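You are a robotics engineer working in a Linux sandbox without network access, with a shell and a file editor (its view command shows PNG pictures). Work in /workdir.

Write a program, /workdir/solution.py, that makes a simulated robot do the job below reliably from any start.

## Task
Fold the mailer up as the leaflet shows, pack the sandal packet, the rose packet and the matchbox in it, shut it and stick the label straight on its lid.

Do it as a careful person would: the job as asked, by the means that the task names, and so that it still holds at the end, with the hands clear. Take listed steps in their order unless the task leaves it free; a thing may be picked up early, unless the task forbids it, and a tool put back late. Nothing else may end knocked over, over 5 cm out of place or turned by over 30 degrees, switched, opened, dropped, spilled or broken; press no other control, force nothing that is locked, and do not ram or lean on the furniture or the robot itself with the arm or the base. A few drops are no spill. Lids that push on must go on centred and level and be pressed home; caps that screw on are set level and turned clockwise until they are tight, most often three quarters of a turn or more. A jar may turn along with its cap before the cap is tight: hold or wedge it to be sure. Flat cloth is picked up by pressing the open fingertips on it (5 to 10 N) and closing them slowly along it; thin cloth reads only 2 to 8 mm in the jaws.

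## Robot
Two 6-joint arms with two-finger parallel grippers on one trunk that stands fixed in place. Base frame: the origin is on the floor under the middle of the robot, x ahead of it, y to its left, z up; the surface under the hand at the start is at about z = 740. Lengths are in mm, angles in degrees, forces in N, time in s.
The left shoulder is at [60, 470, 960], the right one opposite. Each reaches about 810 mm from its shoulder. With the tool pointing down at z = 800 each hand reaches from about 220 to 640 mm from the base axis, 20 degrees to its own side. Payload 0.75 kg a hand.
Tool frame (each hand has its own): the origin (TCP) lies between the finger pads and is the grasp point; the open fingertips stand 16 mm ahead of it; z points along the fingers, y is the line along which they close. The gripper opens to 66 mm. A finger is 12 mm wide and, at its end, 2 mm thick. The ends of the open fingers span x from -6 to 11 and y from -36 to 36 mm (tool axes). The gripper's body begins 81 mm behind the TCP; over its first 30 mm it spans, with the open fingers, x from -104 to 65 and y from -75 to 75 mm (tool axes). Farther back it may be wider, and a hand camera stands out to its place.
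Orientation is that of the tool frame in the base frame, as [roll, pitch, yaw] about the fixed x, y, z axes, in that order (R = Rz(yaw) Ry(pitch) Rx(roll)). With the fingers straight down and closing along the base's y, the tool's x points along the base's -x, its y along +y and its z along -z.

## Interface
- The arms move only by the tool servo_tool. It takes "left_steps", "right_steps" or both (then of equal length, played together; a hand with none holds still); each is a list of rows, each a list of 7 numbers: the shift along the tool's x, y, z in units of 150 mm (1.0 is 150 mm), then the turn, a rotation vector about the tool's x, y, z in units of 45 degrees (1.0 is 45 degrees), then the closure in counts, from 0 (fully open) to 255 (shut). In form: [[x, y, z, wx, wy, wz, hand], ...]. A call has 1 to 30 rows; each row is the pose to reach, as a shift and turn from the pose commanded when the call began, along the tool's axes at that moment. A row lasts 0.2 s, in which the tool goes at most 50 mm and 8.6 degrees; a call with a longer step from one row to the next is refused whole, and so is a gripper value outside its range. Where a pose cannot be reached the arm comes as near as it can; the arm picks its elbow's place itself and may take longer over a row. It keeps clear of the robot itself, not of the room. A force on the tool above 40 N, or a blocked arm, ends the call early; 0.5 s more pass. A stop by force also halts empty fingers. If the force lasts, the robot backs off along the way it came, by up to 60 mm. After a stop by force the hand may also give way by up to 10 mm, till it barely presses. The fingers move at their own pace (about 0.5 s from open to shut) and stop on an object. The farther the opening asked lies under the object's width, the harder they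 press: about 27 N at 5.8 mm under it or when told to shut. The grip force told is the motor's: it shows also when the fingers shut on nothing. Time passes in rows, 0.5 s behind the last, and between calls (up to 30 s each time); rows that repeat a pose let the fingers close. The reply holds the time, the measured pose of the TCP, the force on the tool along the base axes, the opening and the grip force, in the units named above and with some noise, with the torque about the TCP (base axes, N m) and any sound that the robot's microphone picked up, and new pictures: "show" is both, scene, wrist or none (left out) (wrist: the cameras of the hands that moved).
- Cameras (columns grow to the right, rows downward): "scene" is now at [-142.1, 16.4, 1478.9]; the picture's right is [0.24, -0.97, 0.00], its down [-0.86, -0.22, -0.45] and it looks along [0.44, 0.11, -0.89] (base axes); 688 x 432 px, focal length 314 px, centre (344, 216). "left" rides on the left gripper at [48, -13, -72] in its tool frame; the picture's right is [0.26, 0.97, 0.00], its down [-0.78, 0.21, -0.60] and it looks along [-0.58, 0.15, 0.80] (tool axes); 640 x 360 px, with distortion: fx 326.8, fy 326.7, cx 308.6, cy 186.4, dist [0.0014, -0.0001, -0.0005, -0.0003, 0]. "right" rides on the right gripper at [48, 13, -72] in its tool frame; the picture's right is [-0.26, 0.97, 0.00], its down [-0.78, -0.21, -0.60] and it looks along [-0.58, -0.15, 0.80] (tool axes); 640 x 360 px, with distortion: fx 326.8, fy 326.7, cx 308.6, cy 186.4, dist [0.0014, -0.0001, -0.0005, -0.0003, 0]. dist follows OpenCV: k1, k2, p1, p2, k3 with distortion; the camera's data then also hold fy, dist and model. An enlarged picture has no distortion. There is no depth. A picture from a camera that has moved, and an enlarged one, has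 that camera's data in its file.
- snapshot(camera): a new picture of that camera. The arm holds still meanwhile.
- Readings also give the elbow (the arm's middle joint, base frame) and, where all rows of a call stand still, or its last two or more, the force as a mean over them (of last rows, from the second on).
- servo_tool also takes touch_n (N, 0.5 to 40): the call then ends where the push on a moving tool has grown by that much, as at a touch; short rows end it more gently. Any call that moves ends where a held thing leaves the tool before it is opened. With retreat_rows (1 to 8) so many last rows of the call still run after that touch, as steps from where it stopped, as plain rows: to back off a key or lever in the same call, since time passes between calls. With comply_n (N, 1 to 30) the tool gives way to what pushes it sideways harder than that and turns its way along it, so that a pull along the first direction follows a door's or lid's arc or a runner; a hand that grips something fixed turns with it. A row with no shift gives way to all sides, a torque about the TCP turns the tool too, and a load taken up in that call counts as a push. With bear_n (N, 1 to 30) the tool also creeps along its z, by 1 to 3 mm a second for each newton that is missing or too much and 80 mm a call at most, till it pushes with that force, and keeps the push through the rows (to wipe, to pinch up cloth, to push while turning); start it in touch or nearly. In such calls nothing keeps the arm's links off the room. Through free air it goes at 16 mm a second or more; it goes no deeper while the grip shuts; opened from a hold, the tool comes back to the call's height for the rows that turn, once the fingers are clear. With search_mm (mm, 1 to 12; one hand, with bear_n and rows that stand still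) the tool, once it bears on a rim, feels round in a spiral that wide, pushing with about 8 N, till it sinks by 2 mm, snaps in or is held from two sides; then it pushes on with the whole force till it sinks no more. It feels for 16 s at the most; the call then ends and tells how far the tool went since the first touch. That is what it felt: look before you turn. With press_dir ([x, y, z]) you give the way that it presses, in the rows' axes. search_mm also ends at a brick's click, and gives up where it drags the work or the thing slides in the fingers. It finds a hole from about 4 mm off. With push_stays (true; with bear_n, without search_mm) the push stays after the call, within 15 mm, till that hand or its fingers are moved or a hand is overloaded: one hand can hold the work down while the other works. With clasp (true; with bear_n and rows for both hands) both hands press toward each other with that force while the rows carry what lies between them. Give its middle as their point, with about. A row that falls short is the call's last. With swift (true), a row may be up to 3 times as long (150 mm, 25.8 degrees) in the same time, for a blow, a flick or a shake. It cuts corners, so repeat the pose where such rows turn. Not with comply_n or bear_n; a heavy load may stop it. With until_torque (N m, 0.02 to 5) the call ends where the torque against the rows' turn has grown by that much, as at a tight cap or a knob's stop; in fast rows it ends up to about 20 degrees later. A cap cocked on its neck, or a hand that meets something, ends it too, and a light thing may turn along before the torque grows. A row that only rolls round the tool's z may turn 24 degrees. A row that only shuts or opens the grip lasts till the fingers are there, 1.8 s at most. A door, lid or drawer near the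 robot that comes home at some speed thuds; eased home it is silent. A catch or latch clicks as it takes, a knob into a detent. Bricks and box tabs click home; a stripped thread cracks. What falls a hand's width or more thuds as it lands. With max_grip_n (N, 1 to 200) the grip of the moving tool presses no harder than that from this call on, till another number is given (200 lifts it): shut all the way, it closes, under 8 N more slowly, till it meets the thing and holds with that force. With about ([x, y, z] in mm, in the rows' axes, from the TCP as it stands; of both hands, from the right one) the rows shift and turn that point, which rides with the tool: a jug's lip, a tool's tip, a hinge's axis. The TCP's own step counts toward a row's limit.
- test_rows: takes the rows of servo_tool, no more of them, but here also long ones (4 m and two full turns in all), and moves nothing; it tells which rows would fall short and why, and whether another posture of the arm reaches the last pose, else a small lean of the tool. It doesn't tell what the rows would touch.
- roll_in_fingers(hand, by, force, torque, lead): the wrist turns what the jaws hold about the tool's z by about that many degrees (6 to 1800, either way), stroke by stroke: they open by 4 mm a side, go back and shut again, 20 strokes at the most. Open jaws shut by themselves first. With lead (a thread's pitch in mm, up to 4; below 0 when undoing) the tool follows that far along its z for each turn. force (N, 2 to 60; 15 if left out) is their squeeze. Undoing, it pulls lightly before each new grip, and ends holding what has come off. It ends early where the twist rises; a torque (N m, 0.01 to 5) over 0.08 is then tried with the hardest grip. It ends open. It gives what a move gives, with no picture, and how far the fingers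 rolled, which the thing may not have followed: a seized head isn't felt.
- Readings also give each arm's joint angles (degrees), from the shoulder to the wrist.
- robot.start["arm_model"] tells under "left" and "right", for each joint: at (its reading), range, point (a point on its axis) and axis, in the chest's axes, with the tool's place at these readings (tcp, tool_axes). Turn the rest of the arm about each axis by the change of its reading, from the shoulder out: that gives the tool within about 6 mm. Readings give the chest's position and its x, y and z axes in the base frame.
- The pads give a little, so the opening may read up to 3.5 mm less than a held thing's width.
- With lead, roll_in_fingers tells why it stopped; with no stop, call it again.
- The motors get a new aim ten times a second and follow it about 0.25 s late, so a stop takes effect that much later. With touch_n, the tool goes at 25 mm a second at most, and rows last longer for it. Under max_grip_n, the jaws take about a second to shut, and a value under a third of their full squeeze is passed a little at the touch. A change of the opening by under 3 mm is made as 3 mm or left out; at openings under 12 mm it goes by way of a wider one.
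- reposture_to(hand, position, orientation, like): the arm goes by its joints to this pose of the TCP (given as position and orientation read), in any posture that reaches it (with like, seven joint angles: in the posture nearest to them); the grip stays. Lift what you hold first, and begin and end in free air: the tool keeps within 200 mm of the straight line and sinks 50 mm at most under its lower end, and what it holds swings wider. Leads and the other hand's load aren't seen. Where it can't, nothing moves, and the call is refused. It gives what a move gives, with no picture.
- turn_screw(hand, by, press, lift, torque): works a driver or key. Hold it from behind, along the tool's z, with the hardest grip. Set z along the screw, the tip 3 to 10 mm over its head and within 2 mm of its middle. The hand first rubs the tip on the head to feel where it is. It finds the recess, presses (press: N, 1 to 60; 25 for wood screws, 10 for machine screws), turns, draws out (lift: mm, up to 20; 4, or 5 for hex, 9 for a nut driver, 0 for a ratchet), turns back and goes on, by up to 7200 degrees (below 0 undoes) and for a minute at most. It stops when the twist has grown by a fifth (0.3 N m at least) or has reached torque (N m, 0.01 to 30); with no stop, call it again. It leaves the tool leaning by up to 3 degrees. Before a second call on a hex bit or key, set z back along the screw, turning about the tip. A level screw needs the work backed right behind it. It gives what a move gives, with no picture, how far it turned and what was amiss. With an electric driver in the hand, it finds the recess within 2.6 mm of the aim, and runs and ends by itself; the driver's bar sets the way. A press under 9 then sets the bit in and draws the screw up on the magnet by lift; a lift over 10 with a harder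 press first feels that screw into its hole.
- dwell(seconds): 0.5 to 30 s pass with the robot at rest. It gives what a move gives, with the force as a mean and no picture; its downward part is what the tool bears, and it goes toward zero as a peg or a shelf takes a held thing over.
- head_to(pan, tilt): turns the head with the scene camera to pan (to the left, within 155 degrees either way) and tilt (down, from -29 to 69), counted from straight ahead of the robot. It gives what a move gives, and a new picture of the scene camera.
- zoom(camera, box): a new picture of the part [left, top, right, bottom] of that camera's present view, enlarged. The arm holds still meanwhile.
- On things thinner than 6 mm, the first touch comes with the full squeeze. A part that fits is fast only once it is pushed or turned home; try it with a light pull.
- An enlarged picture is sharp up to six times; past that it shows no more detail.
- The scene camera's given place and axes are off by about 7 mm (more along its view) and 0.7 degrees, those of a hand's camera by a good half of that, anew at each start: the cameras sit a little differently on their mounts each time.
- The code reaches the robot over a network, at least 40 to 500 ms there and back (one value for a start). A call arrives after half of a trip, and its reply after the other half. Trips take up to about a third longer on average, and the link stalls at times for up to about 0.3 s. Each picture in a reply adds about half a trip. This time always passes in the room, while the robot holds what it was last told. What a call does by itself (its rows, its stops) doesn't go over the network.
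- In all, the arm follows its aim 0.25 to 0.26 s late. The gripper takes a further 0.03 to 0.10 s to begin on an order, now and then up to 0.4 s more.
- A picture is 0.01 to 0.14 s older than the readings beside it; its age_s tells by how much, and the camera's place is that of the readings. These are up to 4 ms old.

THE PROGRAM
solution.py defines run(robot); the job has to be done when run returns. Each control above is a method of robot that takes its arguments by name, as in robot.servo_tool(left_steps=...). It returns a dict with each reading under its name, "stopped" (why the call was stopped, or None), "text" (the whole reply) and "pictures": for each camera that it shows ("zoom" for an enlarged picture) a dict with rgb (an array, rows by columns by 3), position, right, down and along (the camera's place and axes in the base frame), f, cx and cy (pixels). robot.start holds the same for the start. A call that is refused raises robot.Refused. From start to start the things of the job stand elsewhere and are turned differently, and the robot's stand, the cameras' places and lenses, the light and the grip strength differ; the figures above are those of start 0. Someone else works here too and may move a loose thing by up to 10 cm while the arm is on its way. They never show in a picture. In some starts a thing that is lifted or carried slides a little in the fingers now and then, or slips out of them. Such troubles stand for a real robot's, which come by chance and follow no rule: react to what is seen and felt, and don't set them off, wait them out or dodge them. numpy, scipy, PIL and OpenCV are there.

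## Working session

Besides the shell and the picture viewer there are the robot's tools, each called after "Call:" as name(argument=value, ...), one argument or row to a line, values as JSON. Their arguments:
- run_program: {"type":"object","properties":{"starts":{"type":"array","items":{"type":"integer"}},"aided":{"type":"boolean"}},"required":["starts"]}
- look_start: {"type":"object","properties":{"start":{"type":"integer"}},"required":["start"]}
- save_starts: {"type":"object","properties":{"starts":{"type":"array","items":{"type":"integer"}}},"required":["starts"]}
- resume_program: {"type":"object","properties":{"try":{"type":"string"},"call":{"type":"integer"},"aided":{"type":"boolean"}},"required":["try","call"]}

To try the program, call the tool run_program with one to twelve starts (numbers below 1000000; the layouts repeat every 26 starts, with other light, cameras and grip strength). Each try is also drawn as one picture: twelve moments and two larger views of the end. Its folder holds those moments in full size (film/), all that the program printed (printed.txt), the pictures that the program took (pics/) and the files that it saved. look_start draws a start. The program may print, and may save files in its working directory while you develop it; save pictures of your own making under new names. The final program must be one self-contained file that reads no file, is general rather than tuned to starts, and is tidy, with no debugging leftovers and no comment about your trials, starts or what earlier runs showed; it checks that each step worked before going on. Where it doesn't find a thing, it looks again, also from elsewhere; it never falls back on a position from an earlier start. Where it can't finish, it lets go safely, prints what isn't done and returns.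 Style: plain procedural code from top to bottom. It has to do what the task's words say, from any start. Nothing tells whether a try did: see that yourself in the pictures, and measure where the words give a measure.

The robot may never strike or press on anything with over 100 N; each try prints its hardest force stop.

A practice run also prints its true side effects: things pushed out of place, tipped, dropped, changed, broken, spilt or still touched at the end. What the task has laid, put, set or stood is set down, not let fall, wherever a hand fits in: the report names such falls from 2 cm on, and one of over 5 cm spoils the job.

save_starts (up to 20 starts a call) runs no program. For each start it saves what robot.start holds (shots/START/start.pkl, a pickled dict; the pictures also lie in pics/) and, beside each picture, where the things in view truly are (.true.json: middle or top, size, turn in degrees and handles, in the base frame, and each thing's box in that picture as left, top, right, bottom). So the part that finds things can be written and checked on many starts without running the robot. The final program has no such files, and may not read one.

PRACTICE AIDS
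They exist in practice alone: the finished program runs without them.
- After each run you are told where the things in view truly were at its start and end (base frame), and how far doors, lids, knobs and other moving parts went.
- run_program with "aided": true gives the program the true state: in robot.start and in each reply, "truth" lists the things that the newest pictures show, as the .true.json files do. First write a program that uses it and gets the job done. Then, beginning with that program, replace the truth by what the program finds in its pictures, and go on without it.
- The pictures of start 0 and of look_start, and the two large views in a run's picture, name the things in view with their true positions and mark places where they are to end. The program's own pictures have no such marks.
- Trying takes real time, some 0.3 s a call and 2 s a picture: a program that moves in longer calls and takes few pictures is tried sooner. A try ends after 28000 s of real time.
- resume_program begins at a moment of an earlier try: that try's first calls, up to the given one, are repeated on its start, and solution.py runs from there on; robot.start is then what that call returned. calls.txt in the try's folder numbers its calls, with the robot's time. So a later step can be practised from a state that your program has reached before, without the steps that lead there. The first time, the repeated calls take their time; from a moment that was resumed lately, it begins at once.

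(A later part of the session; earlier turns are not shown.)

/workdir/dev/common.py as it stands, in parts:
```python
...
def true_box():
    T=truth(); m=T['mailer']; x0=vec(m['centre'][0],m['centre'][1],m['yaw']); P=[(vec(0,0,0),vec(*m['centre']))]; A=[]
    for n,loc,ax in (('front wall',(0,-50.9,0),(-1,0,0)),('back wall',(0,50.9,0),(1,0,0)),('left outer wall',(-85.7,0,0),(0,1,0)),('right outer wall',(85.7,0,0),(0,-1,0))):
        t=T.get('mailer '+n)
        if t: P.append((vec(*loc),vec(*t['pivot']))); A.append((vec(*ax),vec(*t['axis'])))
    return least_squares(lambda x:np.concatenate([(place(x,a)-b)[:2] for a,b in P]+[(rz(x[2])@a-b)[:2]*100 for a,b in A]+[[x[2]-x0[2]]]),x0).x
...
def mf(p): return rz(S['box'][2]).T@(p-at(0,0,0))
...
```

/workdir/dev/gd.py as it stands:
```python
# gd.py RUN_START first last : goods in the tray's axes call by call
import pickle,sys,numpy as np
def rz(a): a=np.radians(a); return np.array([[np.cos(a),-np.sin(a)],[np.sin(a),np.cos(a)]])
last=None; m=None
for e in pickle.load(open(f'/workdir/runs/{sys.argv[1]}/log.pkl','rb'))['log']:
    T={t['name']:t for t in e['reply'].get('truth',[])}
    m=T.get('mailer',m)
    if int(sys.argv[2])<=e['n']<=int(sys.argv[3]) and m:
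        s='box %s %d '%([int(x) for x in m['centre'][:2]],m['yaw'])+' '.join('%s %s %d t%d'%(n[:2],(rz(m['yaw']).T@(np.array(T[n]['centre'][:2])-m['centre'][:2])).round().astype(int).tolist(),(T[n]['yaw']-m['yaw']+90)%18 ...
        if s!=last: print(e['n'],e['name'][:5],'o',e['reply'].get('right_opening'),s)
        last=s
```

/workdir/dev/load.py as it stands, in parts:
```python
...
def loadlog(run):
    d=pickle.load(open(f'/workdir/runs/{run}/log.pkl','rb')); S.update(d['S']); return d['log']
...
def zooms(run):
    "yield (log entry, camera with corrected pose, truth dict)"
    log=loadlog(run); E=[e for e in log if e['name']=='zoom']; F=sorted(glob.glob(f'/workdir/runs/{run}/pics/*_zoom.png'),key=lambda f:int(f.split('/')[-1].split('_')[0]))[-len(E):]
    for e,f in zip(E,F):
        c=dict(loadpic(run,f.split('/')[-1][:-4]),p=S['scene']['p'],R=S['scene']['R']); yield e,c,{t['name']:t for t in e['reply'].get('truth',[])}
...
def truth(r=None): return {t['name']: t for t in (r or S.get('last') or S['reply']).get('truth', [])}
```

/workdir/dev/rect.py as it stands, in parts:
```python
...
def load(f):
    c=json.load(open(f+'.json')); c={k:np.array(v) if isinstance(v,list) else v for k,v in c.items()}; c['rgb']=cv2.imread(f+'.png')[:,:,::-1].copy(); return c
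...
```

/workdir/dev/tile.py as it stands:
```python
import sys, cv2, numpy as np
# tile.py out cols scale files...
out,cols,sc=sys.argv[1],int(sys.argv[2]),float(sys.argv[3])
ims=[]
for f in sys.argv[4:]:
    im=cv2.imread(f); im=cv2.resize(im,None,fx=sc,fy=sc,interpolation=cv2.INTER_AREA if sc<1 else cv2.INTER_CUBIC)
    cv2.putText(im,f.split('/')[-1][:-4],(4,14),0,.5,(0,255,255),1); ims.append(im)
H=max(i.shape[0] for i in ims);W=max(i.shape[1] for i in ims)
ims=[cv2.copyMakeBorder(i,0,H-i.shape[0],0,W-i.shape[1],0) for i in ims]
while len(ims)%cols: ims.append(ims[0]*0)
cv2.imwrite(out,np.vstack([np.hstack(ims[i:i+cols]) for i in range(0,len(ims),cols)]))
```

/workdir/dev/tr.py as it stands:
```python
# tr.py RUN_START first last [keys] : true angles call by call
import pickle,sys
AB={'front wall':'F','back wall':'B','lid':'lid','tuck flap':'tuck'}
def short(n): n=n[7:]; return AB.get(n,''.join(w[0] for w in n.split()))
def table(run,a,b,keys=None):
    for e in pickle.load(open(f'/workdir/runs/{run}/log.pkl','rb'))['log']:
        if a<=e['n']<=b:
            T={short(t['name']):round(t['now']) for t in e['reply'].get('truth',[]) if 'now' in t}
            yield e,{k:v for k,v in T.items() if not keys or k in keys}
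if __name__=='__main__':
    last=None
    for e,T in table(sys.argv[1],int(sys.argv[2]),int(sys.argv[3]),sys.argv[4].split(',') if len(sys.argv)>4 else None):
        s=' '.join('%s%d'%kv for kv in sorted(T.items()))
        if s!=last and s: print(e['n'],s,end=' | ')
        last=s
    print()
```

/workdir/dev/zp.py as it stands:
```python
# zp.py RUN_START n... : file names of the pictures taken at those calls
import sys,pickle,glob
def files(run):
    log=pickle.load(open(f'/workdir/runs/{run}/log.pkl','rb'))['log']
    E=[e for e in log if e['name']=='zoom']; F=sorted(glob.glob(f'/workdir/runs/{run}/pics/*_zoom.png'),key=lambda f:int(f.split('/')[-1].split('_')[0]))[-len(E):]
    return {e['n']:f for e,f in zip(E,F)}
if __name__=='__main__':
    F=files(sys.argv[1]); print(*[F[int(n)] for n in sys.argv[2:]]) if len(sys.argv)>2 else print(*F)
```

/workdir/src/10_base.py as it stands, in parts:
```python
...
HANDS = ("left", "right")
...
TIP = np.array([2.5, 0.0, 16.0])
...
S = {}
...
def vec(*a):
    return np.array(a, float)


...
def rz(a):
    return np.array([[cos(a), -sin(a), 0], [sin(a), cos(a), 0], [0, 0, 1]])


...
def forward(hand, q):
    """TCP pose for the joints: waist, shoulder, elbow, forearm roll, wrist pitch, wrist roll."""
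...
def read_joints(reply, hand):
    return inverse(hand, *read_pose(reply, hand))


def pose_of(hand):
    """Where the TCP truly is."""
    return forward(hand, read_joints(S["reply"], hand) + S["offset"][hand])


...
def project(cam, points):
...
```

View /workdir/view/a.png

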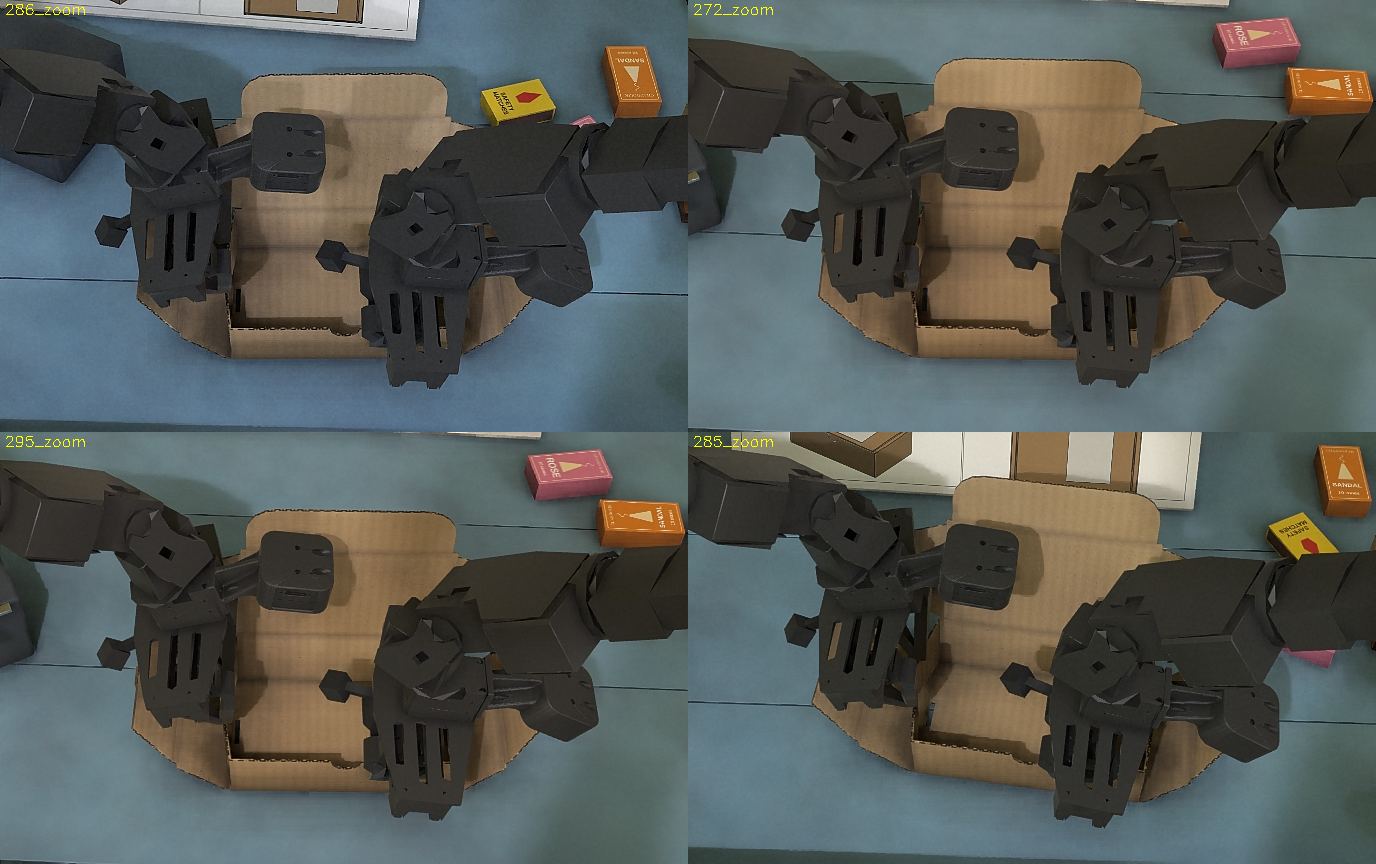

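```bash
cd /workdir; cat > dev/hp.py <<'E'
# hp.py RUN_START first last hand keys : fingertip, force and angles call by call
exec(open('/workdir/dev/load.py').read())
sys.path.insert(0,'/workdir/dev'); from tr import short
log=loadlog(sys.argv[1]); h=sys.argv[4]; keys=sys.argv[5].split(',') if len(sys.argv)>5 else []
for e in log:
    r=e['reply']
    if int(sys.argv[2])<=e['n']<=int(sys.argv[3]) and h+'_position' in r:
        S['reply']=r; S['box']=e['box']; S['last']=r; p,R=pose_of(h); M=rz(S['box'][2]).T; T=truth(r)
        A={short(t['name']):round(t['now']) for t in T.values() if 'now' in t}
        print(e['n'],''.join(k[0] for k in e['args'] if 'steps' in k) or e['name'],mf(p+R@TIP).round(1),'z',(M@R[:,2]).round(2),'F',(M@vec(*r[h+'_wrist_force'])).round(1),'o%.1f g%.1f'%(r[h+'_opening'],r[h+'_grasp_force']),
              (true_box()+S['bias']-S['box']).round(1) if 'mailer' in T else '',*['%s%d'%(k,A[k]) for k in keys if k in A])
E
python3 dev/hp.py 073_start2 246 257 left F,B,lbe,lfe;  python3 dev/hp.py 073_start3 232 247 left F,B,lbe,lfe
```

```text
246 l [-85.7  20.8  48.1] z [ 0.29  0.02 -0.96] F [0.7 0.6 8.2] o36.6 g0.0 [ 2.7 -0.7  0.3] F86 lbe81 lfe81
247 l [-88.   16.8  46.5] z [ 0.28  0.02 -0.96] F [ 8.8  7.2 -1. ] o36.8 g0.2 [ 2.7 -0.9  0.3] F86 lbe76 lfe81
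248 l [-87.4   9.5  43.7] z [ 0.28  0.03 -0.96] F [ 8.6  8.8 -1.6] o36.8 g0.0 [ 2.7 -0.9  0.3] F86 lbe79 lfe81
249 l [-86.7   4.7  43.7] z [ 0.29  0.03 -0.96] F [ 7.5  9.  -0.3] o36.8 g0.0 [ 2.7 -0.9  0.3] F86 lbe80 lfe81
250 l [-86.3   3.3  43. ] z [ 0.29  0.03 -0.96] F [-1.7  2.4 13.8] o36.8 g0.1 [ 2.7 -0.9  0.3] F85 lbe80 lfe81
252 r [-86.3   3.2  43. ] z [ 0.29  0.03 -0.96] F [-1.2  1.9 13.9] o36.8 g0.2 [ 2.4 -0.9  0.2] F86 lbe80 lfe82
253 r [-86.3   3.   43. ] z [ 0.29  0.03 -0.96] F [-1.9  2.6 13.1] o36.8 g0.0 [ 2.4 -0.9  0.2] F82 lbe80 lfe82
254 r [-86.3   2.8  43. ] z [ 0.29  0.03 -0.96] F [-1.2  3.1 14. ] o36.8 g0.1 [ 2.6 -0.7  0.3] F82 B77 lbe80 lfe82
255 r [-86.4   2.3  43. ] z [ 0.29  0.03 -0.96] F [-2.   1.5 13.3] o36.6 g0.0 [ 2.1 -1.   0.2] F82 B77 lbe80 lfe81
256 r [-86.3   2.2  43. ] z [ 0.29  0.03 -0.96] F [-1.1  1.8 13.1] o36.6 g0.1 [ 1.8 -1.   0.1] F82 B77 lbe80 lfe81
257 r [-86.3   2.   43. ] z [ 0.29  0.03 -0.96] F [-1.2  3.1 12.9] o36.6 g0.2 [ 1.9 -0.9  0.2] F82 lbe80 lfe81
232 r [-426.1  -55.6  283.1] z [ 0.01  0.01 -1.  ] F [1.9 4.4 1.5] o40.0 g0.1 [0.9 0.  0.1] F71 B60 lbe88 lfe82
233 r [-426.2  -55.8  283. ] z [ 0.01  0.01 -1.  ] F [ 2.2  4.1 -0.5] o40.0 g0.1 [ 3.3 -0.2  0. ] F87 B61 lbe88 lfe85
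234 r [-426.3  -55.9  283. ] z [ 0.01  0.01 -1.  ] F [1.5 4.1 1. ] o40.0 g0.1 [ 3.3 -0.2  0. ] F86 B61 lbe88 lfe84
235 l [-114.8   11.1   99. ] z [ 0.29  0.09 -0.95] F [-6.2 -4.8  1.1] o43.1 g0.0 [ 3.2 -0.2  0. ] F86 lbe88 lfe84
236 l [-84.3  28.6  59. ] z [ 0.3   0.09 -0.95] F [-7.1 -4.9  2.4] o43.1 g0.1 [ 3.2 -0.2  0. ] F86 lbe88 lfe84
237 l [-84.8  27.2  47.7] z [ 0.29  0.09 -0.95] F [-1.7 -0.   8.9] o43.1 g0.2 [ 3.2 -0.5 -0. ] F86 lbe89 lfe84
238 l [-86.7  16.9  45.6] z [ 0.29  0.09 -0.95] F [ 7.4  5.8 -0.6] o43.1 g0.1 [ 3.2 -0.5 -0. ] F86 lbe85 lfe84
239 l [-87.6  10.7  43.3] z [ 0.28  0.09 -0.95] F [ 8.4  6.8 -1.3] o43.1 g0.1 [ 3.2 -0.5 -0. ] F86 lbe83 lfe84
240 l [-88.2   7.5  41.9] z [ 0.29  0.1  -0.95] F [ 7.9  7.4 -0.9] o42.8 g0.1 [ 3.2 -0.5 -0. ] F86 lbe83 lfe83
241 l [-88.6   7.2  41.5] z [ 0.29  0.09 -0.95] F [-1.9  2.5 10.1] o41.9 g0.0 [ 3.2 -0.5 -0. ] F86 lbe82 lfe83
243 r [-88.6   7.1  41.2] z [ 0.29  0.09 -0.95] F [-2.3  2.  11.1] o41.9 g0.1 [ 3.2 -0.5 -0. ] F86 lbe82 lfe82
244 r [-88.6   6.9  41.2] z [ 0.29  0.09 -0.95] F [-1.2  1.9 12.1] o41.9 g0.1 [ 3.  -0.4  0.1] F86 lbe82 lfe82
245 r [-88.5   6.9  41.2] z [ 0.29  0.09 -0.95] F [-1.4  1.8 12.1] o41.5 g0.0 [ 3.1 -0.8  0.1] F86 B86 lbe82 lfe82
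246 r [-88.4   6.7  41.2] z [ 0.28  0.09 -0.95] F [-1.2  2.3 11.7] o41.5 g0.0 [ 2.4 -1.1  0. ] F86 B86 lbe82 lfe82
247 r [-88.4   6.6  41.1] z [ 0.28  0.09 -0.95] F [-1.3  2.1 12.4] o41.5 g0.0 [ 2.4 -1.1  0. ] F86 B86 lbe82 lfe82
```

```bash
cd /workdir; python3 dev/tr.py 073_start2 220 260 llw,lid,B,F; python3 dev/tr.py 073_start3 232 262 llw,lid,B,F;  python3 dev/tr.py 073_start11 222 260 llw,lid,B; python3 - <<'E'
import pickle
log=pickle.load(open('/workdir/runs/073_start2/log.pkl','rb'))['log']
for e in log:
    if e['n'] in (228,229,250,251,254): print(e['n'],[(t['name'][7:],t.get('now')) for t in e['reply'].get('truth',[]) if 'now' in t])
E
ls runs/073_start2/film
```

```text
220 B61 F87 | 221 B61 F86 | 222 F86 llw0 | 224 F85 llw0 | 228 F86 llw0 | 235 F85 llw0 | 238 F86 llw0 | 249 F86 llw1 | 250 F85 llw3 | 252 F86 llw3 | 253 F82 llw3 | 254 B77 F82 lid14 llw3 | 255 B77 F82 llw3 | 257 F82 llw3 | 258 llw3 | 
232 B60 F71 | 233 B61 F87 | 234 B61 F86 | 235 F86 llw0 | 245 B86 F86 lid0 llw0 | 246 B86 F86 llw0 | 248 B86 llw0 | 249 llw0 | 258 llw0 | 
222 B61 | 223 llw0 | 250 llw1 | 251 llw3 | 255 B77 lid15 llw3 | 256 B77 llw3 | 257 B77 lid16 llw3 | 258 llw3 | 
228 [('front wall', 85.9), ('left wall top', 1.3), ('left outer wall', 40.1), ('left back ear', 80.2), ('left inner wall', 14.0), ('left front ear', 81.3), ('right front ear', 83.7), ('left lid wing', 0.1), ('right outer wall', 50.6), ('right back ear', 88.0)]
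229 [('front wall', 85.9), ('left wall top', 1.3), ('left outer wall', 40.1), ('left back ear', 80.2), ('left inner wall', 14.0), ('left front ear', 81.3), ('right front ear', 83.7), ('left lid wing', 0.1), ('right outer wall', 50.6), ('right back ear', 88.0)]
250 [('front wall', 85.4), ('left wall top', 1.3), ('left outer wall', 40.6), ('left front ear', 80.9), ('left back ear', 79.7), ('left inner wall', 14.0), ('right front ear', 83.4), ('left lid wing', 2.8), ('right outer wall', 50.6), ('right wall top', 1.3)]
251 [('front wall', 85.4), ('left wall top', 1.3), ('left outer wall', 40.6), ('left front ear', 80.9), ('left back ear', 79.7), ('left inner wall', 14.0), ('right front ear', 83.4), ('left lid wing', 2.8), ('right outer wall', 50.6), ('right wall top', 1.3)]
254 [('left wall top', 1.3), ('left outer wall', 40.9), ('left front ear', 81.6), ('left back ear', 79.9), ('left inner wall', 14.0), ('left lid wing', 3.1), ('front wall', 81.8), ('back wall', 77.4), ('right front ear', 82.5), ('lid', 14.4)]
00_0s.png
01_30s.png
02_83s.png
03_112s.png
04_139s.png
05_198s.png
06_249s.png
07_353s.png
08_438s.png
09_547s.png
10_758s.png
11_813s.png
```

```bash
cd /workdir; cat > dev/lag.py <<'E'
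# lag.py RUN_START first last hand : joint lag (aim - read) and command - read
exec(open('/workdir/dev/load.py').read())
log=loadlog(sys.argv[1]); h=sys.argv[4]; E={e['n']:e for e in log}
for n in range(int(sys.argv[2]),int(sys.argv[3])+1):
    e=E[n]; r=e['reply']
    if h+'_position' in r and n+1 in E:
        q=read_joints(r,h); x=E[n+1]; S['box']=e['box']; S['reply']=r; p,R=pose_of(h)
        print(n,mf(p+R@TIP).round(1),'aim-q',(x['aim'][h]-q).round(2),'cmd-q',(x['command'][h]-q).round(2),'push',(rz(S['box'][2]).T@x['push'][h]).round(1))
E
python3 dev/lag.py 073_start11 223 229 left; python3 dev/lag.py 073_start3 235 241 left;  python3 dev/lag.py 073_start10 224 230 left
```

```text
223 [-114.9   10.6  101.2] aim-q [-0.14  0.36 -0.07  0.57 -0.29 -0.49] cmd-q [-0.31  0.59 -0.27  0.32 -0.84 -0.19] push [0. 0. 0.]
224 [-84.4  28.7  60.9] aim-q [-0.09  0.34 -0.2   0.51  0.09  0.05] cmd-q [-0.19  0.56 -0.41  0.33 -0.48 -0.25] push [0.  0.2 0. ]
225 [-84.6  23.5  46.8] aim-q [ 0.39  0.12 -0.6   0.31  0.12 -0.49] cmd-q [ 0.13  0.9   0.46  0.39 -0.06 -0.21] push [ 0.  0. -5.]
226 [-89.   19.1  45.3] aim-q [-0.38  0.02 -0.57  0.26  0.11 -0.5 ] cmd-q [-0.15 -0.58  0.46  0.64 -0.36 -0.79] push [-0.   0.3 -4.9]
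227 [-87.5   9.1  41.9] aim-q [ 0.   -0.13 -0.6   0.22  0.17 -0.28] cmd-q [-0.12 -0.76  0.41  0.6  -0.31 -0.58] push [ 0.   0.4 -4.7]
228 [-89.6   8.5  42.1] aim-q [-0.7   0.08 -0.37  0.24  0.08 -0.46] cmd-q [-0.79 -0.58  0.62  0.61 -0.41 -0.75] push [-0.   0.5 -4.5]
229 [-90.    8.2  41.7] aim-q [-0.75  0.13 -0.45  0.15  0.19 -0.06] cmd-q [-1.5   1.25  0.91  0.32  0.18 -0.39] push [ 0.  -1.5 -8. ]
235 [-114.8   11.1   99. ] aim-q [-0.16  0.17 -0.3   0.64  0.37 -0.46] cmd-q [-0.33  0.4  -0.5   0.39 -0.18 -0.16] push [0. 0. 0.]
236 [-84.3  28.6  59. ] aim-q [-0.05  0.23 -0.49  0.59  0.76 -0.  ] cmd-q [-0.15  0.45 -0.7   0.37  0.19 -0.3 ] push [-0.   0.2  0. ]
237 [-84.8  27.2  47.7] aim-q [ 0.08  0.05 -0.33  0.3   0.29 -0.25] cmd-q [-0.14  0.83  0.73  0.21  0.18  0.02] push [ 0.  0. -5.]
238 [-86.7  16.9  45.6] aim-q [ 0.03  0.08 -0.66  0.15  0.42 -0.21] cmd-q [-0.01 -0.53  0.38  0.48 -0.02 -0.51] push [ 0.   0.3 -4.9]
239 [-87.6  10.7  43.3] aim-q [-0.08  0.02 -0.64 -0.01  0.39  0.01] cmd-q [-0.05 -0.61  0.38  0.33 -0.06 -0.29] push [ 0.   0.4 -4.7]
240 [-88.2   7.5  41.9] aim-q [-0.43  0.06 -0.41 -0.04  0.35  0.23] cmd-q [-0.47 -0.61  0.58  0.29 -0.11 -0.07] push [-0.   0.5 -4.5]
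241 [-88.6   7.2  41.5] aim-q [-0.51  0.04 -0.37 -0.02  0.29  0.43] cmd-q [-1.2   1.16  0.99 -0.    0.29  0.09] push [ 0.  -1.5 -8. ]
224 [-115.7   10.1  100.1] aim-q [-0.1   0.46 -0.5   0.44  0.18  0.09] cmd-q [-0.27  0.69 -0.7   0.19 -0.37  0.39] push [0. 0. 0.]
225 [-84.4  29.2  60.1] aim-q [-0.07  0.25 -0.23  0.43  0.31 -0.06] cmd-q [-0.17  0.47 -0.44  0.31 -0.26 -0.35] push [-0.   0.2  0. ]
226 [-85.4  25.4  47.4] aim-q [ 0.22  0.23 -0.72  0.17  0.35 -0.01] cmd-q [-0.02  1.03  0.36  0.19  0.28  0.25] push [ 0.  0. -5.]
227 [-88.   16.6  44.8] aim-q [-0.09  0.04 -0.71  0.18  0.19  0.01] cmd-q [-0.02 -0.55  0.34  0.25 -0.24 -0.3 ] push [-0.   0.3 -4.9]
228 [-88.5  10.5  42. ] aim-q [-0.18 -0.11 -0.67  0.08  0.36  0.37] cmd-q [-0.17 -0.72  0.36  0.06 -0.09  0.06] push [-0.   0.4 -4.7]
229 [-89.6  10.   42. ] aim-q [-0.7  -0.1  -0.06 -0.26  0.15  0.92] cmd-q [-0.85 -0.75  0.94 -0.4  -0.31  0.62] push [-0.   0.4 -4.5]
230 [-89.3   9.6  41.4] aim-q [-0.72 -0.1  -0.16 -0.13  0.49  1.  ] cmd-q [-1.49  1.05  1.23 -0.33  0.57  0.66] push [-0.  -1.5 -8. ]
```

```bash
cd /workdir; sed -n '/checkpoint pried/,$p' runs/073_start6/notes.txt | cut -c1-170; python3 dev/tr.py 073_start6 173 227 F,B,lid
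```

```text
[173] == checkpoint pried [348, -11, 741] y-91 t0 
[179]   raise_front_wall l tip [-34.5 -20.7  39. ] lag [ 0.8 -2.2 -2. ] F [-8.4 -8.3  2.4] o66.0
[180]   raise_front_wall l tip [-33.3 -53.   22.7] lag [-1.7  0.   1.9] F [13.5  8.2 -5.6] o0.8
[187]   crease_back_wall l tip [-32.9 116.3 107.5] lag [-2.1  0.7  0.4] F [ -7.8 -13.6   4.3] o0.8
[198]   crease_front_wall l tip [-34.7 -11.5  25.6] lag [-0.3  1.3  0.4] F [-4.8 -8.   4. ] o40.2
[205] look [0.84, 0.88] [352.7  -8.8 -90.8] ERR[ 1.2  0.  -0. ] front=-119? back=57?
[212]   raise_front_wall l tip [-37.  -13.3  39.3] lag [ 3.3 -9.3 -2.2] F [-6.4 -6.   2.1] o65.8
[213]   raise_front_wall l tip [-36.  -53.   23.7] lag [1.  0.  0.9] F [ 7.8  5.2 -5.5] o0.0
[215]   crease_front_wall l tip [-41.2  -1.5  25.4] lag [ 6.2 -8.4  0.7] F [-6. -5.  4.] o40.0
[222]   lost 0.51 [352.7  -9.  -90.5] [346, -9, 741] y-91 t0 
[224]   lost 0.53 [352.7  -9.  -90.5] [346, -9, 741] y-91 t0 
[226]   lost 0.51 [352.7  -9.  -90.5] [346, -9, 741] y-91 t0 
[227] end [346, -9, 741] y-91 t0 
[227] FAILED the mailer was lost from sight
174 B0 F19 lid0 | 177 B0 F19 | 179 B0 F87 | 180 B0 F84 | 181 B1 F83 | 183 B1 F83 lid0 | 185 B2 F82 lid0 | 186 B101 F10 lid0 | 187 F-6 lid0 | 189 B72 F31 lid0 | 192 B72 F30 lid0 | 193 B62 F84 lid0 | 195 B60 F84 lid0 | 196 B57 F84 | 197 B56 F57 | 198 B56 F134 | 199 B56 F137 | 200 B56 F81 lid0 | 206 B56 F81 lid0 | 209 B56 F81 | 210 B56 F70 | 211 B56 F26 | 217 B56 F26 lid0 | 
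```

```bash
cd /workdir; sed -n '/after lock_sides/,$p' runs/073_start9/notes.txt | cut -c1-190;  python3 dev/hp.py 073_start9 330 350 right
```

```text
[328] == checkpoint after lock_sides [357, 25, 741] y-94 t0 wL=0
[338] look [0.91] [358.4 -11.5 -89.7] 
[339] sandal packet [1.0] [ 442.  -201.4  -61.7] err [-1.   3.6 -0.7]
[341]   hover sandal packet [0.86] [ 1.  -0.2  1. ]
[343] sandal packet r tip [191.1  76.9   1.3] lag [-0.5  5.7  6.9] F [ 2.6 -3.3  3.8] o21.3 7.7
[346] look [0.92] [ 368.    15.4 -102.5] 
[347]   packed? sandal packet 0.31 {'sand': [436.0, 2.0, 301.0, -75, 89], 'rose': [149.0, 225.0, 11.0, -9, 0], 'matc': [345.0, 136.0, 8.0, 43, 0]}
[348] sandal packet [0.0] None
[353] end [370, 13, 741] y-103 t0 wR=-1
[353] FAILED the sandal packet was not found
330 r [84.2 -3.5 21.2] z [-0.01  0.22 -0.98] F [-1.6  0.6  3.4] o29.8 g0.0 [-0.4  0.3 -0.1]
331 r [84.5 -4.3 20.1] z [-0.01  0.22 -0.98] F [ 0.4 -0.3  3.9] o5.8 g16.4 [-0.9 -0.7 -0.1]
332 r [84.5 -4.3 20.1] z [-0.    0.22 -0.98] F [ 4.7 -1.9 12.1] o5.8 g16.8 [-0.9 -0.7 -0.1]
333 r [82.8 -3.6 19.8] z [-0.01  0.22 -0.98] F [-9.1  5.1 -2.7] o5.8 g16.6 [-0.3  1.3 -0.2]
334 r [83.4 -3.1 20.4] z [-0.01  0.22 -0.98] F [-4.8  4.2 -5.8] o5.8 g16.1 [0.3 0.6 0.2]
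335 r [83.1 -2.8 20.6] z [-0.01  0.22 -0.98] F [-2.6  2.6 -0.2] o23.7 g0.0 [-0.5  0.6  0.3]
336 r [ 83.  -16.2  85.7] z [-0.    0.22 -0.98] F [-1.  -0.1 -5.8] o23.7 g0.0 [-0.5  0.6  0.3]
337 r [398.4 -74.  284.3] z [-0.02  0.01 -1.  ] F [-2.   6.6  2.4] o23.7 g0.0 [-0.5  0.6  0.3]
340 r [187.6  82.5  68.5] z [ 0.11 -0.23 -0.97] F [ 6.8 -9.5  1.3] o53.8 g0.0 [-0.8 -0.   0. ]
341 r [187.   82.2  37.9] z [ 0.1  -0.23 -0.97] F [0.  0.7 7.8] o53.8 g0.1 [-0.8 -0.   0. ]
342 r [188.9  78.7   4.5] z [ 0.13 -0.24 -0.96] F [-0.2  0.9  3.1] o53.8 g0.7 [  9.4  27.4 -13.1]
343 r [191.1  76.9   1.3] z [ 0.14 -0.24 -0.96] F [ 2.6 -3.3  3.8] o21.3 g7.7 [  9.4  27.4 -13.1]
344 r [189.7  79.6  31.8] z [ 0.14 -0.24 -0.96] F [-1.7  1.9 -5.9] o21.3 g7.6 [  9.4  27.4 -13.1]
345 r [399.6 -75.6 284.1] z [-0.01  0.01 -1.  ] F [-1.6  6.1  1.8] o21.3 g7.8 [  9.2  27.1 -13. ]
```

```bash
cd /workdir; python3 dev/lag.py 073_start9 339 344 right; ls runs/073_start9/pics/*right.png | tail -1; python3 dev/tile.py view/a.png 2 1 $(python3 dev/zp.py 073_start9 338 346) $(ls runs/073_start9/pics/*right.png | sort -V | tail -1) $(python3 dev/zp.py 073_start6 205)
```

```text
340 [187.6  82.5  68.5] aim-q [-0.01  0.25 -0.28 -0.63  0.6   0.34] cmd-q [ 0.16  0.48 -0.48 -0.38  0.05  0.04] push [0. 0. 0.]
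341 [187.   82.2  37.9] aim-q [ 0.1   0.78 -0.57 -1.06  0.59  1.06] cmd-q [ 0.27  1.01  0.13 -0.81  0.04  0.76] push [0. 0. 0.]
342 [188.9  78.7   4.5] aim-q [-0.44 -0.49  0.06  0.06 -0.29 -0.35] cmd-q [-0.17  0.53  0.17 -0.76 -0.25  0.4 ] push [0. 0. 0.]
343 [191.1  76.9   1.3] aim-q [-0.48 -0.7  -0.34  0.34 -0.12 -0.64] cmd-q [-0.21  0.32 -0.23 -0.47 -0.08  0.12] push [0. 0. 0.]
344 [189.7  79.6  31.8] aim-q [-0.48 -1.23  0.82  0.46 -0.88 -0.85] cmd-q [-0.21 -1.57  0.06 -0.4  -0.34  0.15] push [0. 0. 0.]
runs/073_start9/pics/392_right.png
```

View /workdir/view/a.png

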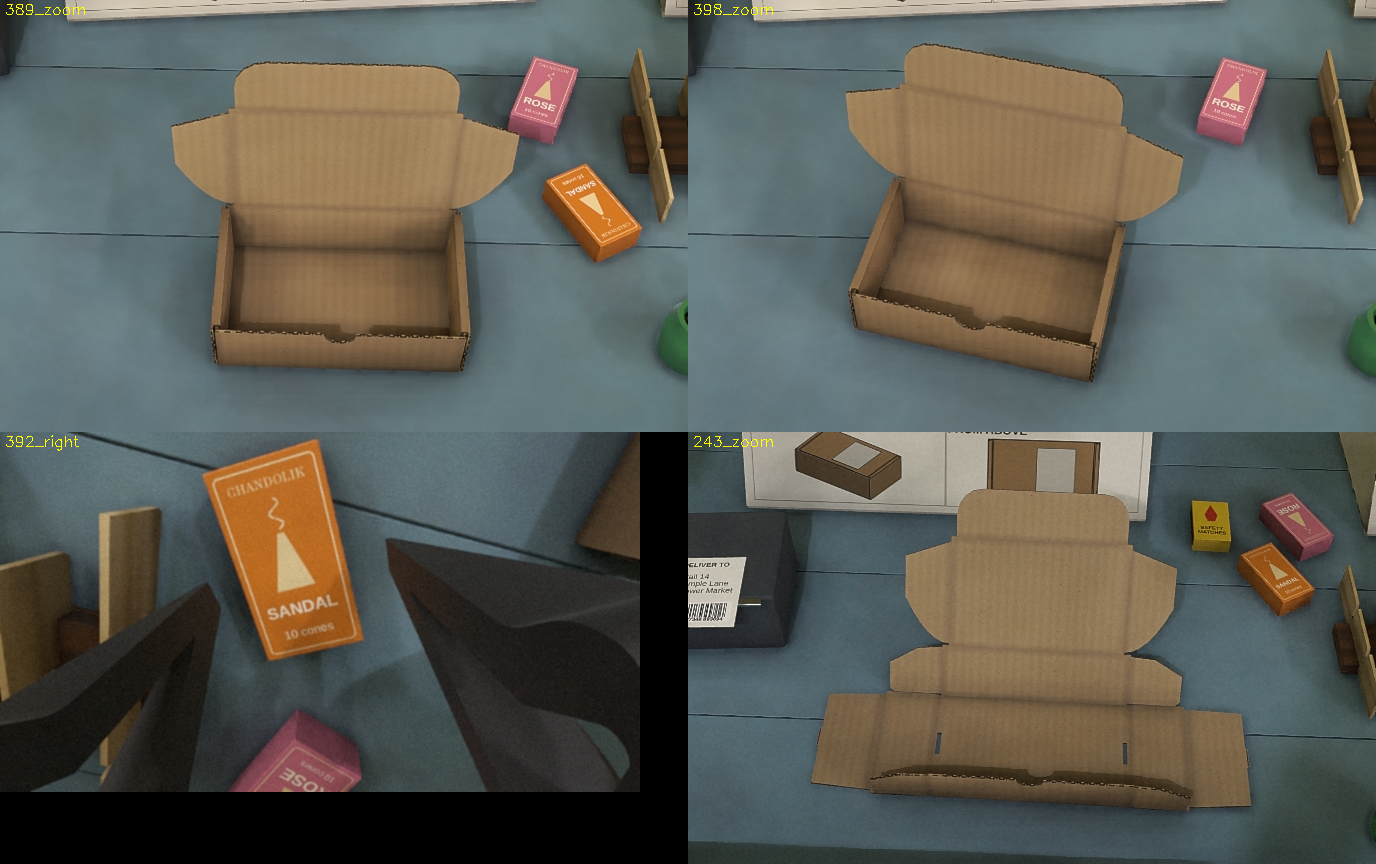

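```bash
cd /workdir; cat > dev/gm.py <<'E'
exec(open('/workdir/dev/load.py').read())
def draw(c,r,k=2,boxes=()):
    im=cv2.resize(np.clip((c['rgb'][:,:,::-1]/255.)**0.55*255,0,255).astype(np.uint8),None,fx=k,fy=k,interpolation=cv2.INTER_CUBIC)
    for h in HANDS:
        p,R=forward(h,read_joints(r,h)+S['offset'][h])
        for (x0,x1,y0,y1,z0,z1),col in boxes:
            P=np.array([(x,y,z) for x in (x0,x1) for y in (y0,y1) for z in (z0,z1)]); uv=(project(c,p+P@R.T)+.5)*k
            for a in range(8):
                for b in (1,2,4):
                    if not a&b: cv2.line(im,tuple(uv[a].astype(int).tolist()),tuple(uv[a|b].astype(int).tolist()),col,1)
    return im
if __name__=='__main__':
    run=sys.argv[1]
    for e,c,T in zooms(run):
        if e['n']==int(sys.argv[2]):
            r=[x['reply'] for x in loadlog(run) if x['n']<=e['n'] and 'left_position' in x['reply']][-1]
            cv2.imwrite('/workdir/view/a.png',draw(c,r,2,[((-24,24,-75,75,-111,-81),(0,255,0))]))
E
python3 dev/gm.py 073_start3 242
```

```text
(no output)
```

View /workdir/view/a.png

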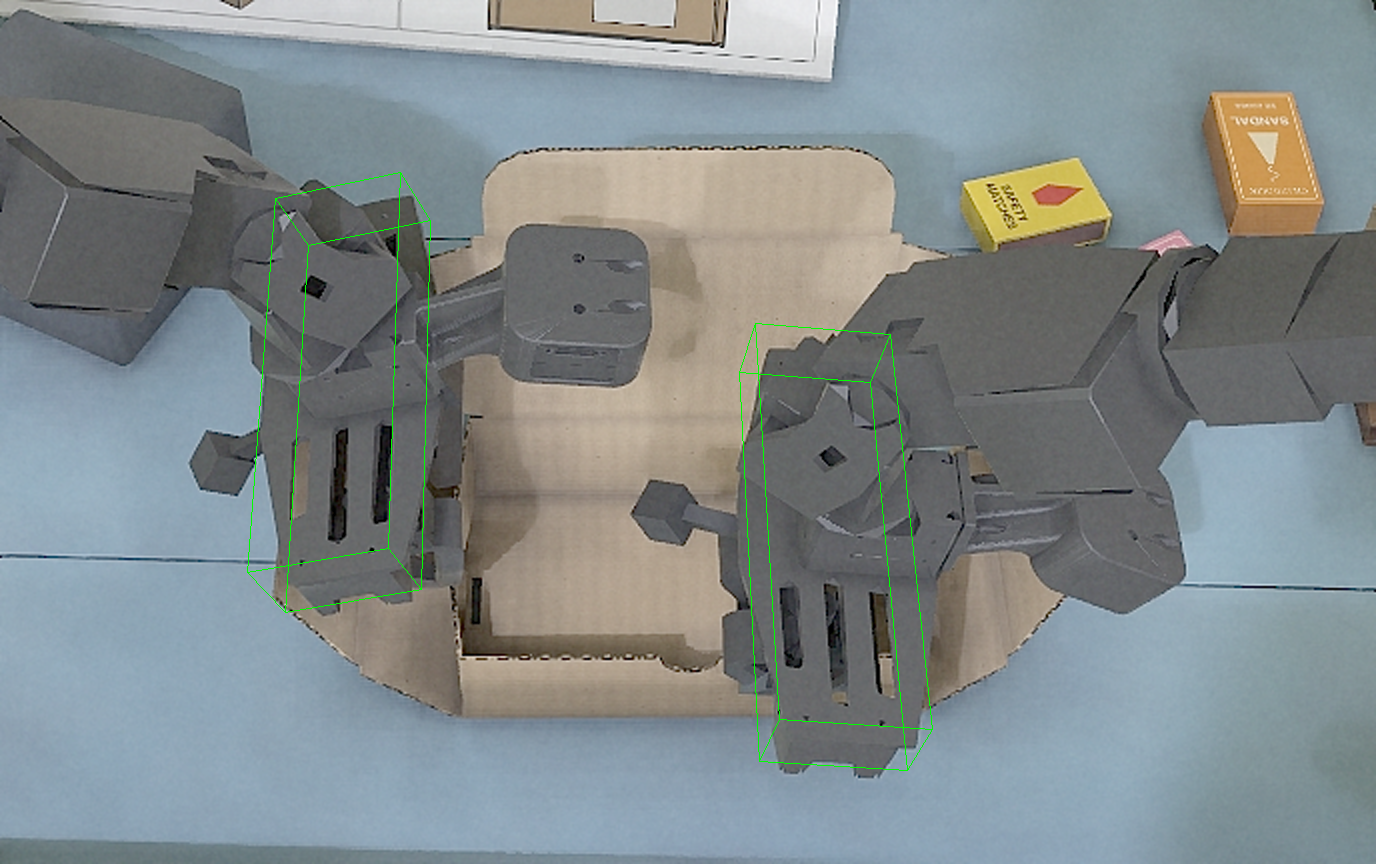

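```bash
cd /workdir; sed -n '/checkpoint packed/,$p' runs/073_start15/notes.txt | cut -c1-190; python3 dev/tr.py 073_start15 376 401 lid,tuck,llw,rlw; python3 dev/gd.py 073_start15 376 401; python3 dev/tr.py 073_start3 365 392 lid,tuck,llw,rlw;
```

```text
[346] == checkpoint packed [363, -12, 741] y-91 t0 wR=-1
[346] == checkpoint after pack_goods [363, -12, 741] y-91 t0 wR=-1
[353]   crease_wing l tip [-56.2  45.4 126.7] lag [ 0.8 -1.7 -4.2] F [-7.4 -5.7  1.6] o0.0
[361] look [0.95] [364.9  -9.7 -90.1] ERR[-1.2  0.3  0.7] lw=91? lid=1?
[368]   crease_wing r tip [ 56.6  46.5 123.7] lag [-1.2 -1.4 -1.2] F [ 7.8 -6.7  0.9] o0.0
[376] look [0.96] [368.2 -10.6 -90.2] rw=94 lid=1?
[376] == checkpoint wings [369, -13, 741] y-91 t0 wR=93
[381]   turn_tuck r tip [ 28.6  52.4 147. ] lag [ 1.3 -0.2 -0.8] F [ 3.8 -1.2 11.1] o0.9
[384]   take_corner l tip [-16.2  49.6 146.2] lag [ 1.3  0.1 -2.7] F [-9.1 -8.7  5.7] o33.1
[388]   take_corner l tip [-14.1  46.3 132.1] lag [-0.8  4.2 -0.2] F [-2.5 -1.4  5.8] o27.3
[391]   lower_lid l tip [-15.7 -24.1  68.3] lag [ 0.8 -2.1 -4.4] F [-9.5 -3.4  4.8] o24.9
[392]   lower_lid l tip [-15.5 -42.8  71.7] lag [ 0.6 -2.  -2.5] F [-11.1  -4.8   1.5] o52.8
[393]   lower_lid l tip [-14.  -47.6  59.1] lag [-0.9 -0.9 -1.8] F [-13.   -7.2   3.2] o52.8
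[394]   lower_lid l tip [-14.3 -48.1  54.8] lag [-0.7 -0.6 -1.4] F [-4.8 -2.7 11.2] o52.5
[399] look [1.0] [360.6  -7.3 -88.6] 
[400]   lid step 0.49 [361, -10, 741] y-89 t0 wR=93
[401] end [361, -10, 741] y-89 t0 wR=93
[401] FAILED the lid does not stay shut
376 rlw93 | 377 lid-1 llw90 rlw93 tuck0 | 379 lid0 llw90 rlw93 tuck-1 | 380 lid0 llw90 rlw93 tuck0 | 381 lid-1 llw90 rlw93 tuck98 | 384 lid-2 llw90 rlw93 tuck100 | 385 lid-2 llw90 rlw93 tuck99 | 386 lid-2 llw90 rlw93 tuck105 | 388 lid-2 llw90 rlw93 tuck129 | 390 lid-1 llw90 rlw93 tuck131 | 391 lid64 llw90 rlw93 tuck134 | 392 lid65 llw90 rlw93 tuck79 | 393 lid83 llw90 rlw93 tuck73 | 394 lid87 llw90 rlw93 tuck59 | 395 lid87 llw90 rlw93 tuck50 | 396 lid83 llw90 rlw93 tuck63 | 397 lid54 llw90 rlw93 tuck63 | 398 rlw93 | 
376 zoom o None box [369, -13] -91 sa [-48, -1] -2 t0 ro [52, 2] 4 t0 ma [4, -3] 1 t0
381 servo o 0.9 box [369, -13] -91 sa [-48, 1] -2 t4 ro [52, 3] 4 t4 ma [4, -2] 1 t4
383 servo o 0.9 box [369, -13] -91 sa [-48, 1] -2 t4 ro [52, 3] 4 t4 ma [4, -1] 1 t4
384 servo o 0.9 box [368, -12] -90 sa [-47, 2] -3 t3 ro [53, 3] 4 t3 ma [4, -1] 0 t3
385 servo o 0.9 box [368, -12] -90 sa [-47, 2] -3 t3 ro [53, 3] 4 t3 ma [5, -1] 0 t3
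386 servo o 13.9 box [369, -13] -90 sa [-47, 2] -3 t2 ro [53, 2] 4 t2 ma [4, -1] 0 t2
387 servo o 13.9 box [369, -14] -90 sa [-48, 2] -3 t2 ro [52, 2] 4 t2 ma [4, -1] 0 t2
388 servo o 13.9 box [369, -14] -90 sa [-48, 2] -3 t0 ro [52, 2] 4 t0 ma [4, -2] 0 t0
390 servo o 13.9 box [369, -14] -90 sa [-48, 2] -3 t0 ro [52, 2] 4 t0 ma [4, -1] 0 t0
391 servo o 13.9 box [368, -11] -89 sa [-48, 1] -3 t0 ro [52, 1] 4 t0 ma [4, -2] 0 t0
392 servo o 13.9 box [362, -10] -89 sa [-48, 2] -3 t0 ro [52, 1] 4 t0 ma [4, -2] 0 t0
394 servo o 13.9 box [362, -9] -89 sa [-47, 1] -3 t0 ro [53, 1] 4 t0 ma [4, -2] 0 t0
396 servo o 13.9 box [362, -10] -89 sa [-48, 2] -3 t0 ro [52, 1] 4 t0 ma [4, -2] 0 t0
397 servo o 13.9 box [361, -10] -89 sa [-48, 2] -3 t0 ro [52, 2] 4 t0 ma [4, -1] 0 t0
365 lid-1 llw92 rlw89 tuck0 | 369 lid-1 llw92 rlw89 tuck0 | 371 lid0 llw92 rlw89 tuck0 | 372 lid-1 llw92 rlw89 tuck0 | 373 lid0 llw92 rlw89 tuck98 | 376 lid-1 llw92 rlw89 tuck100 | 378 lid-1 llw92 rlw89 tuck101 | 379 lid-1 llw92 rlw89 tuck102 | 380 lid0 llw92 rlw89 tuck130 | 381 lid0 llw92 rlw89 tuck131 | 382 lid0 llw92 rlw89 tuck132 | 383 lid66 llw92 rlw89 tuck134 | 384 lid66 llw92 rlw89 tuck103 | 385 lid84 llw92 rlw89 tuck95 | 386 lid91 llw92 rlw89 tuck89 | 388 lid91 llw92 tuck88 | 389 lid91 llw92 rlw89 tuck88 | 
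```

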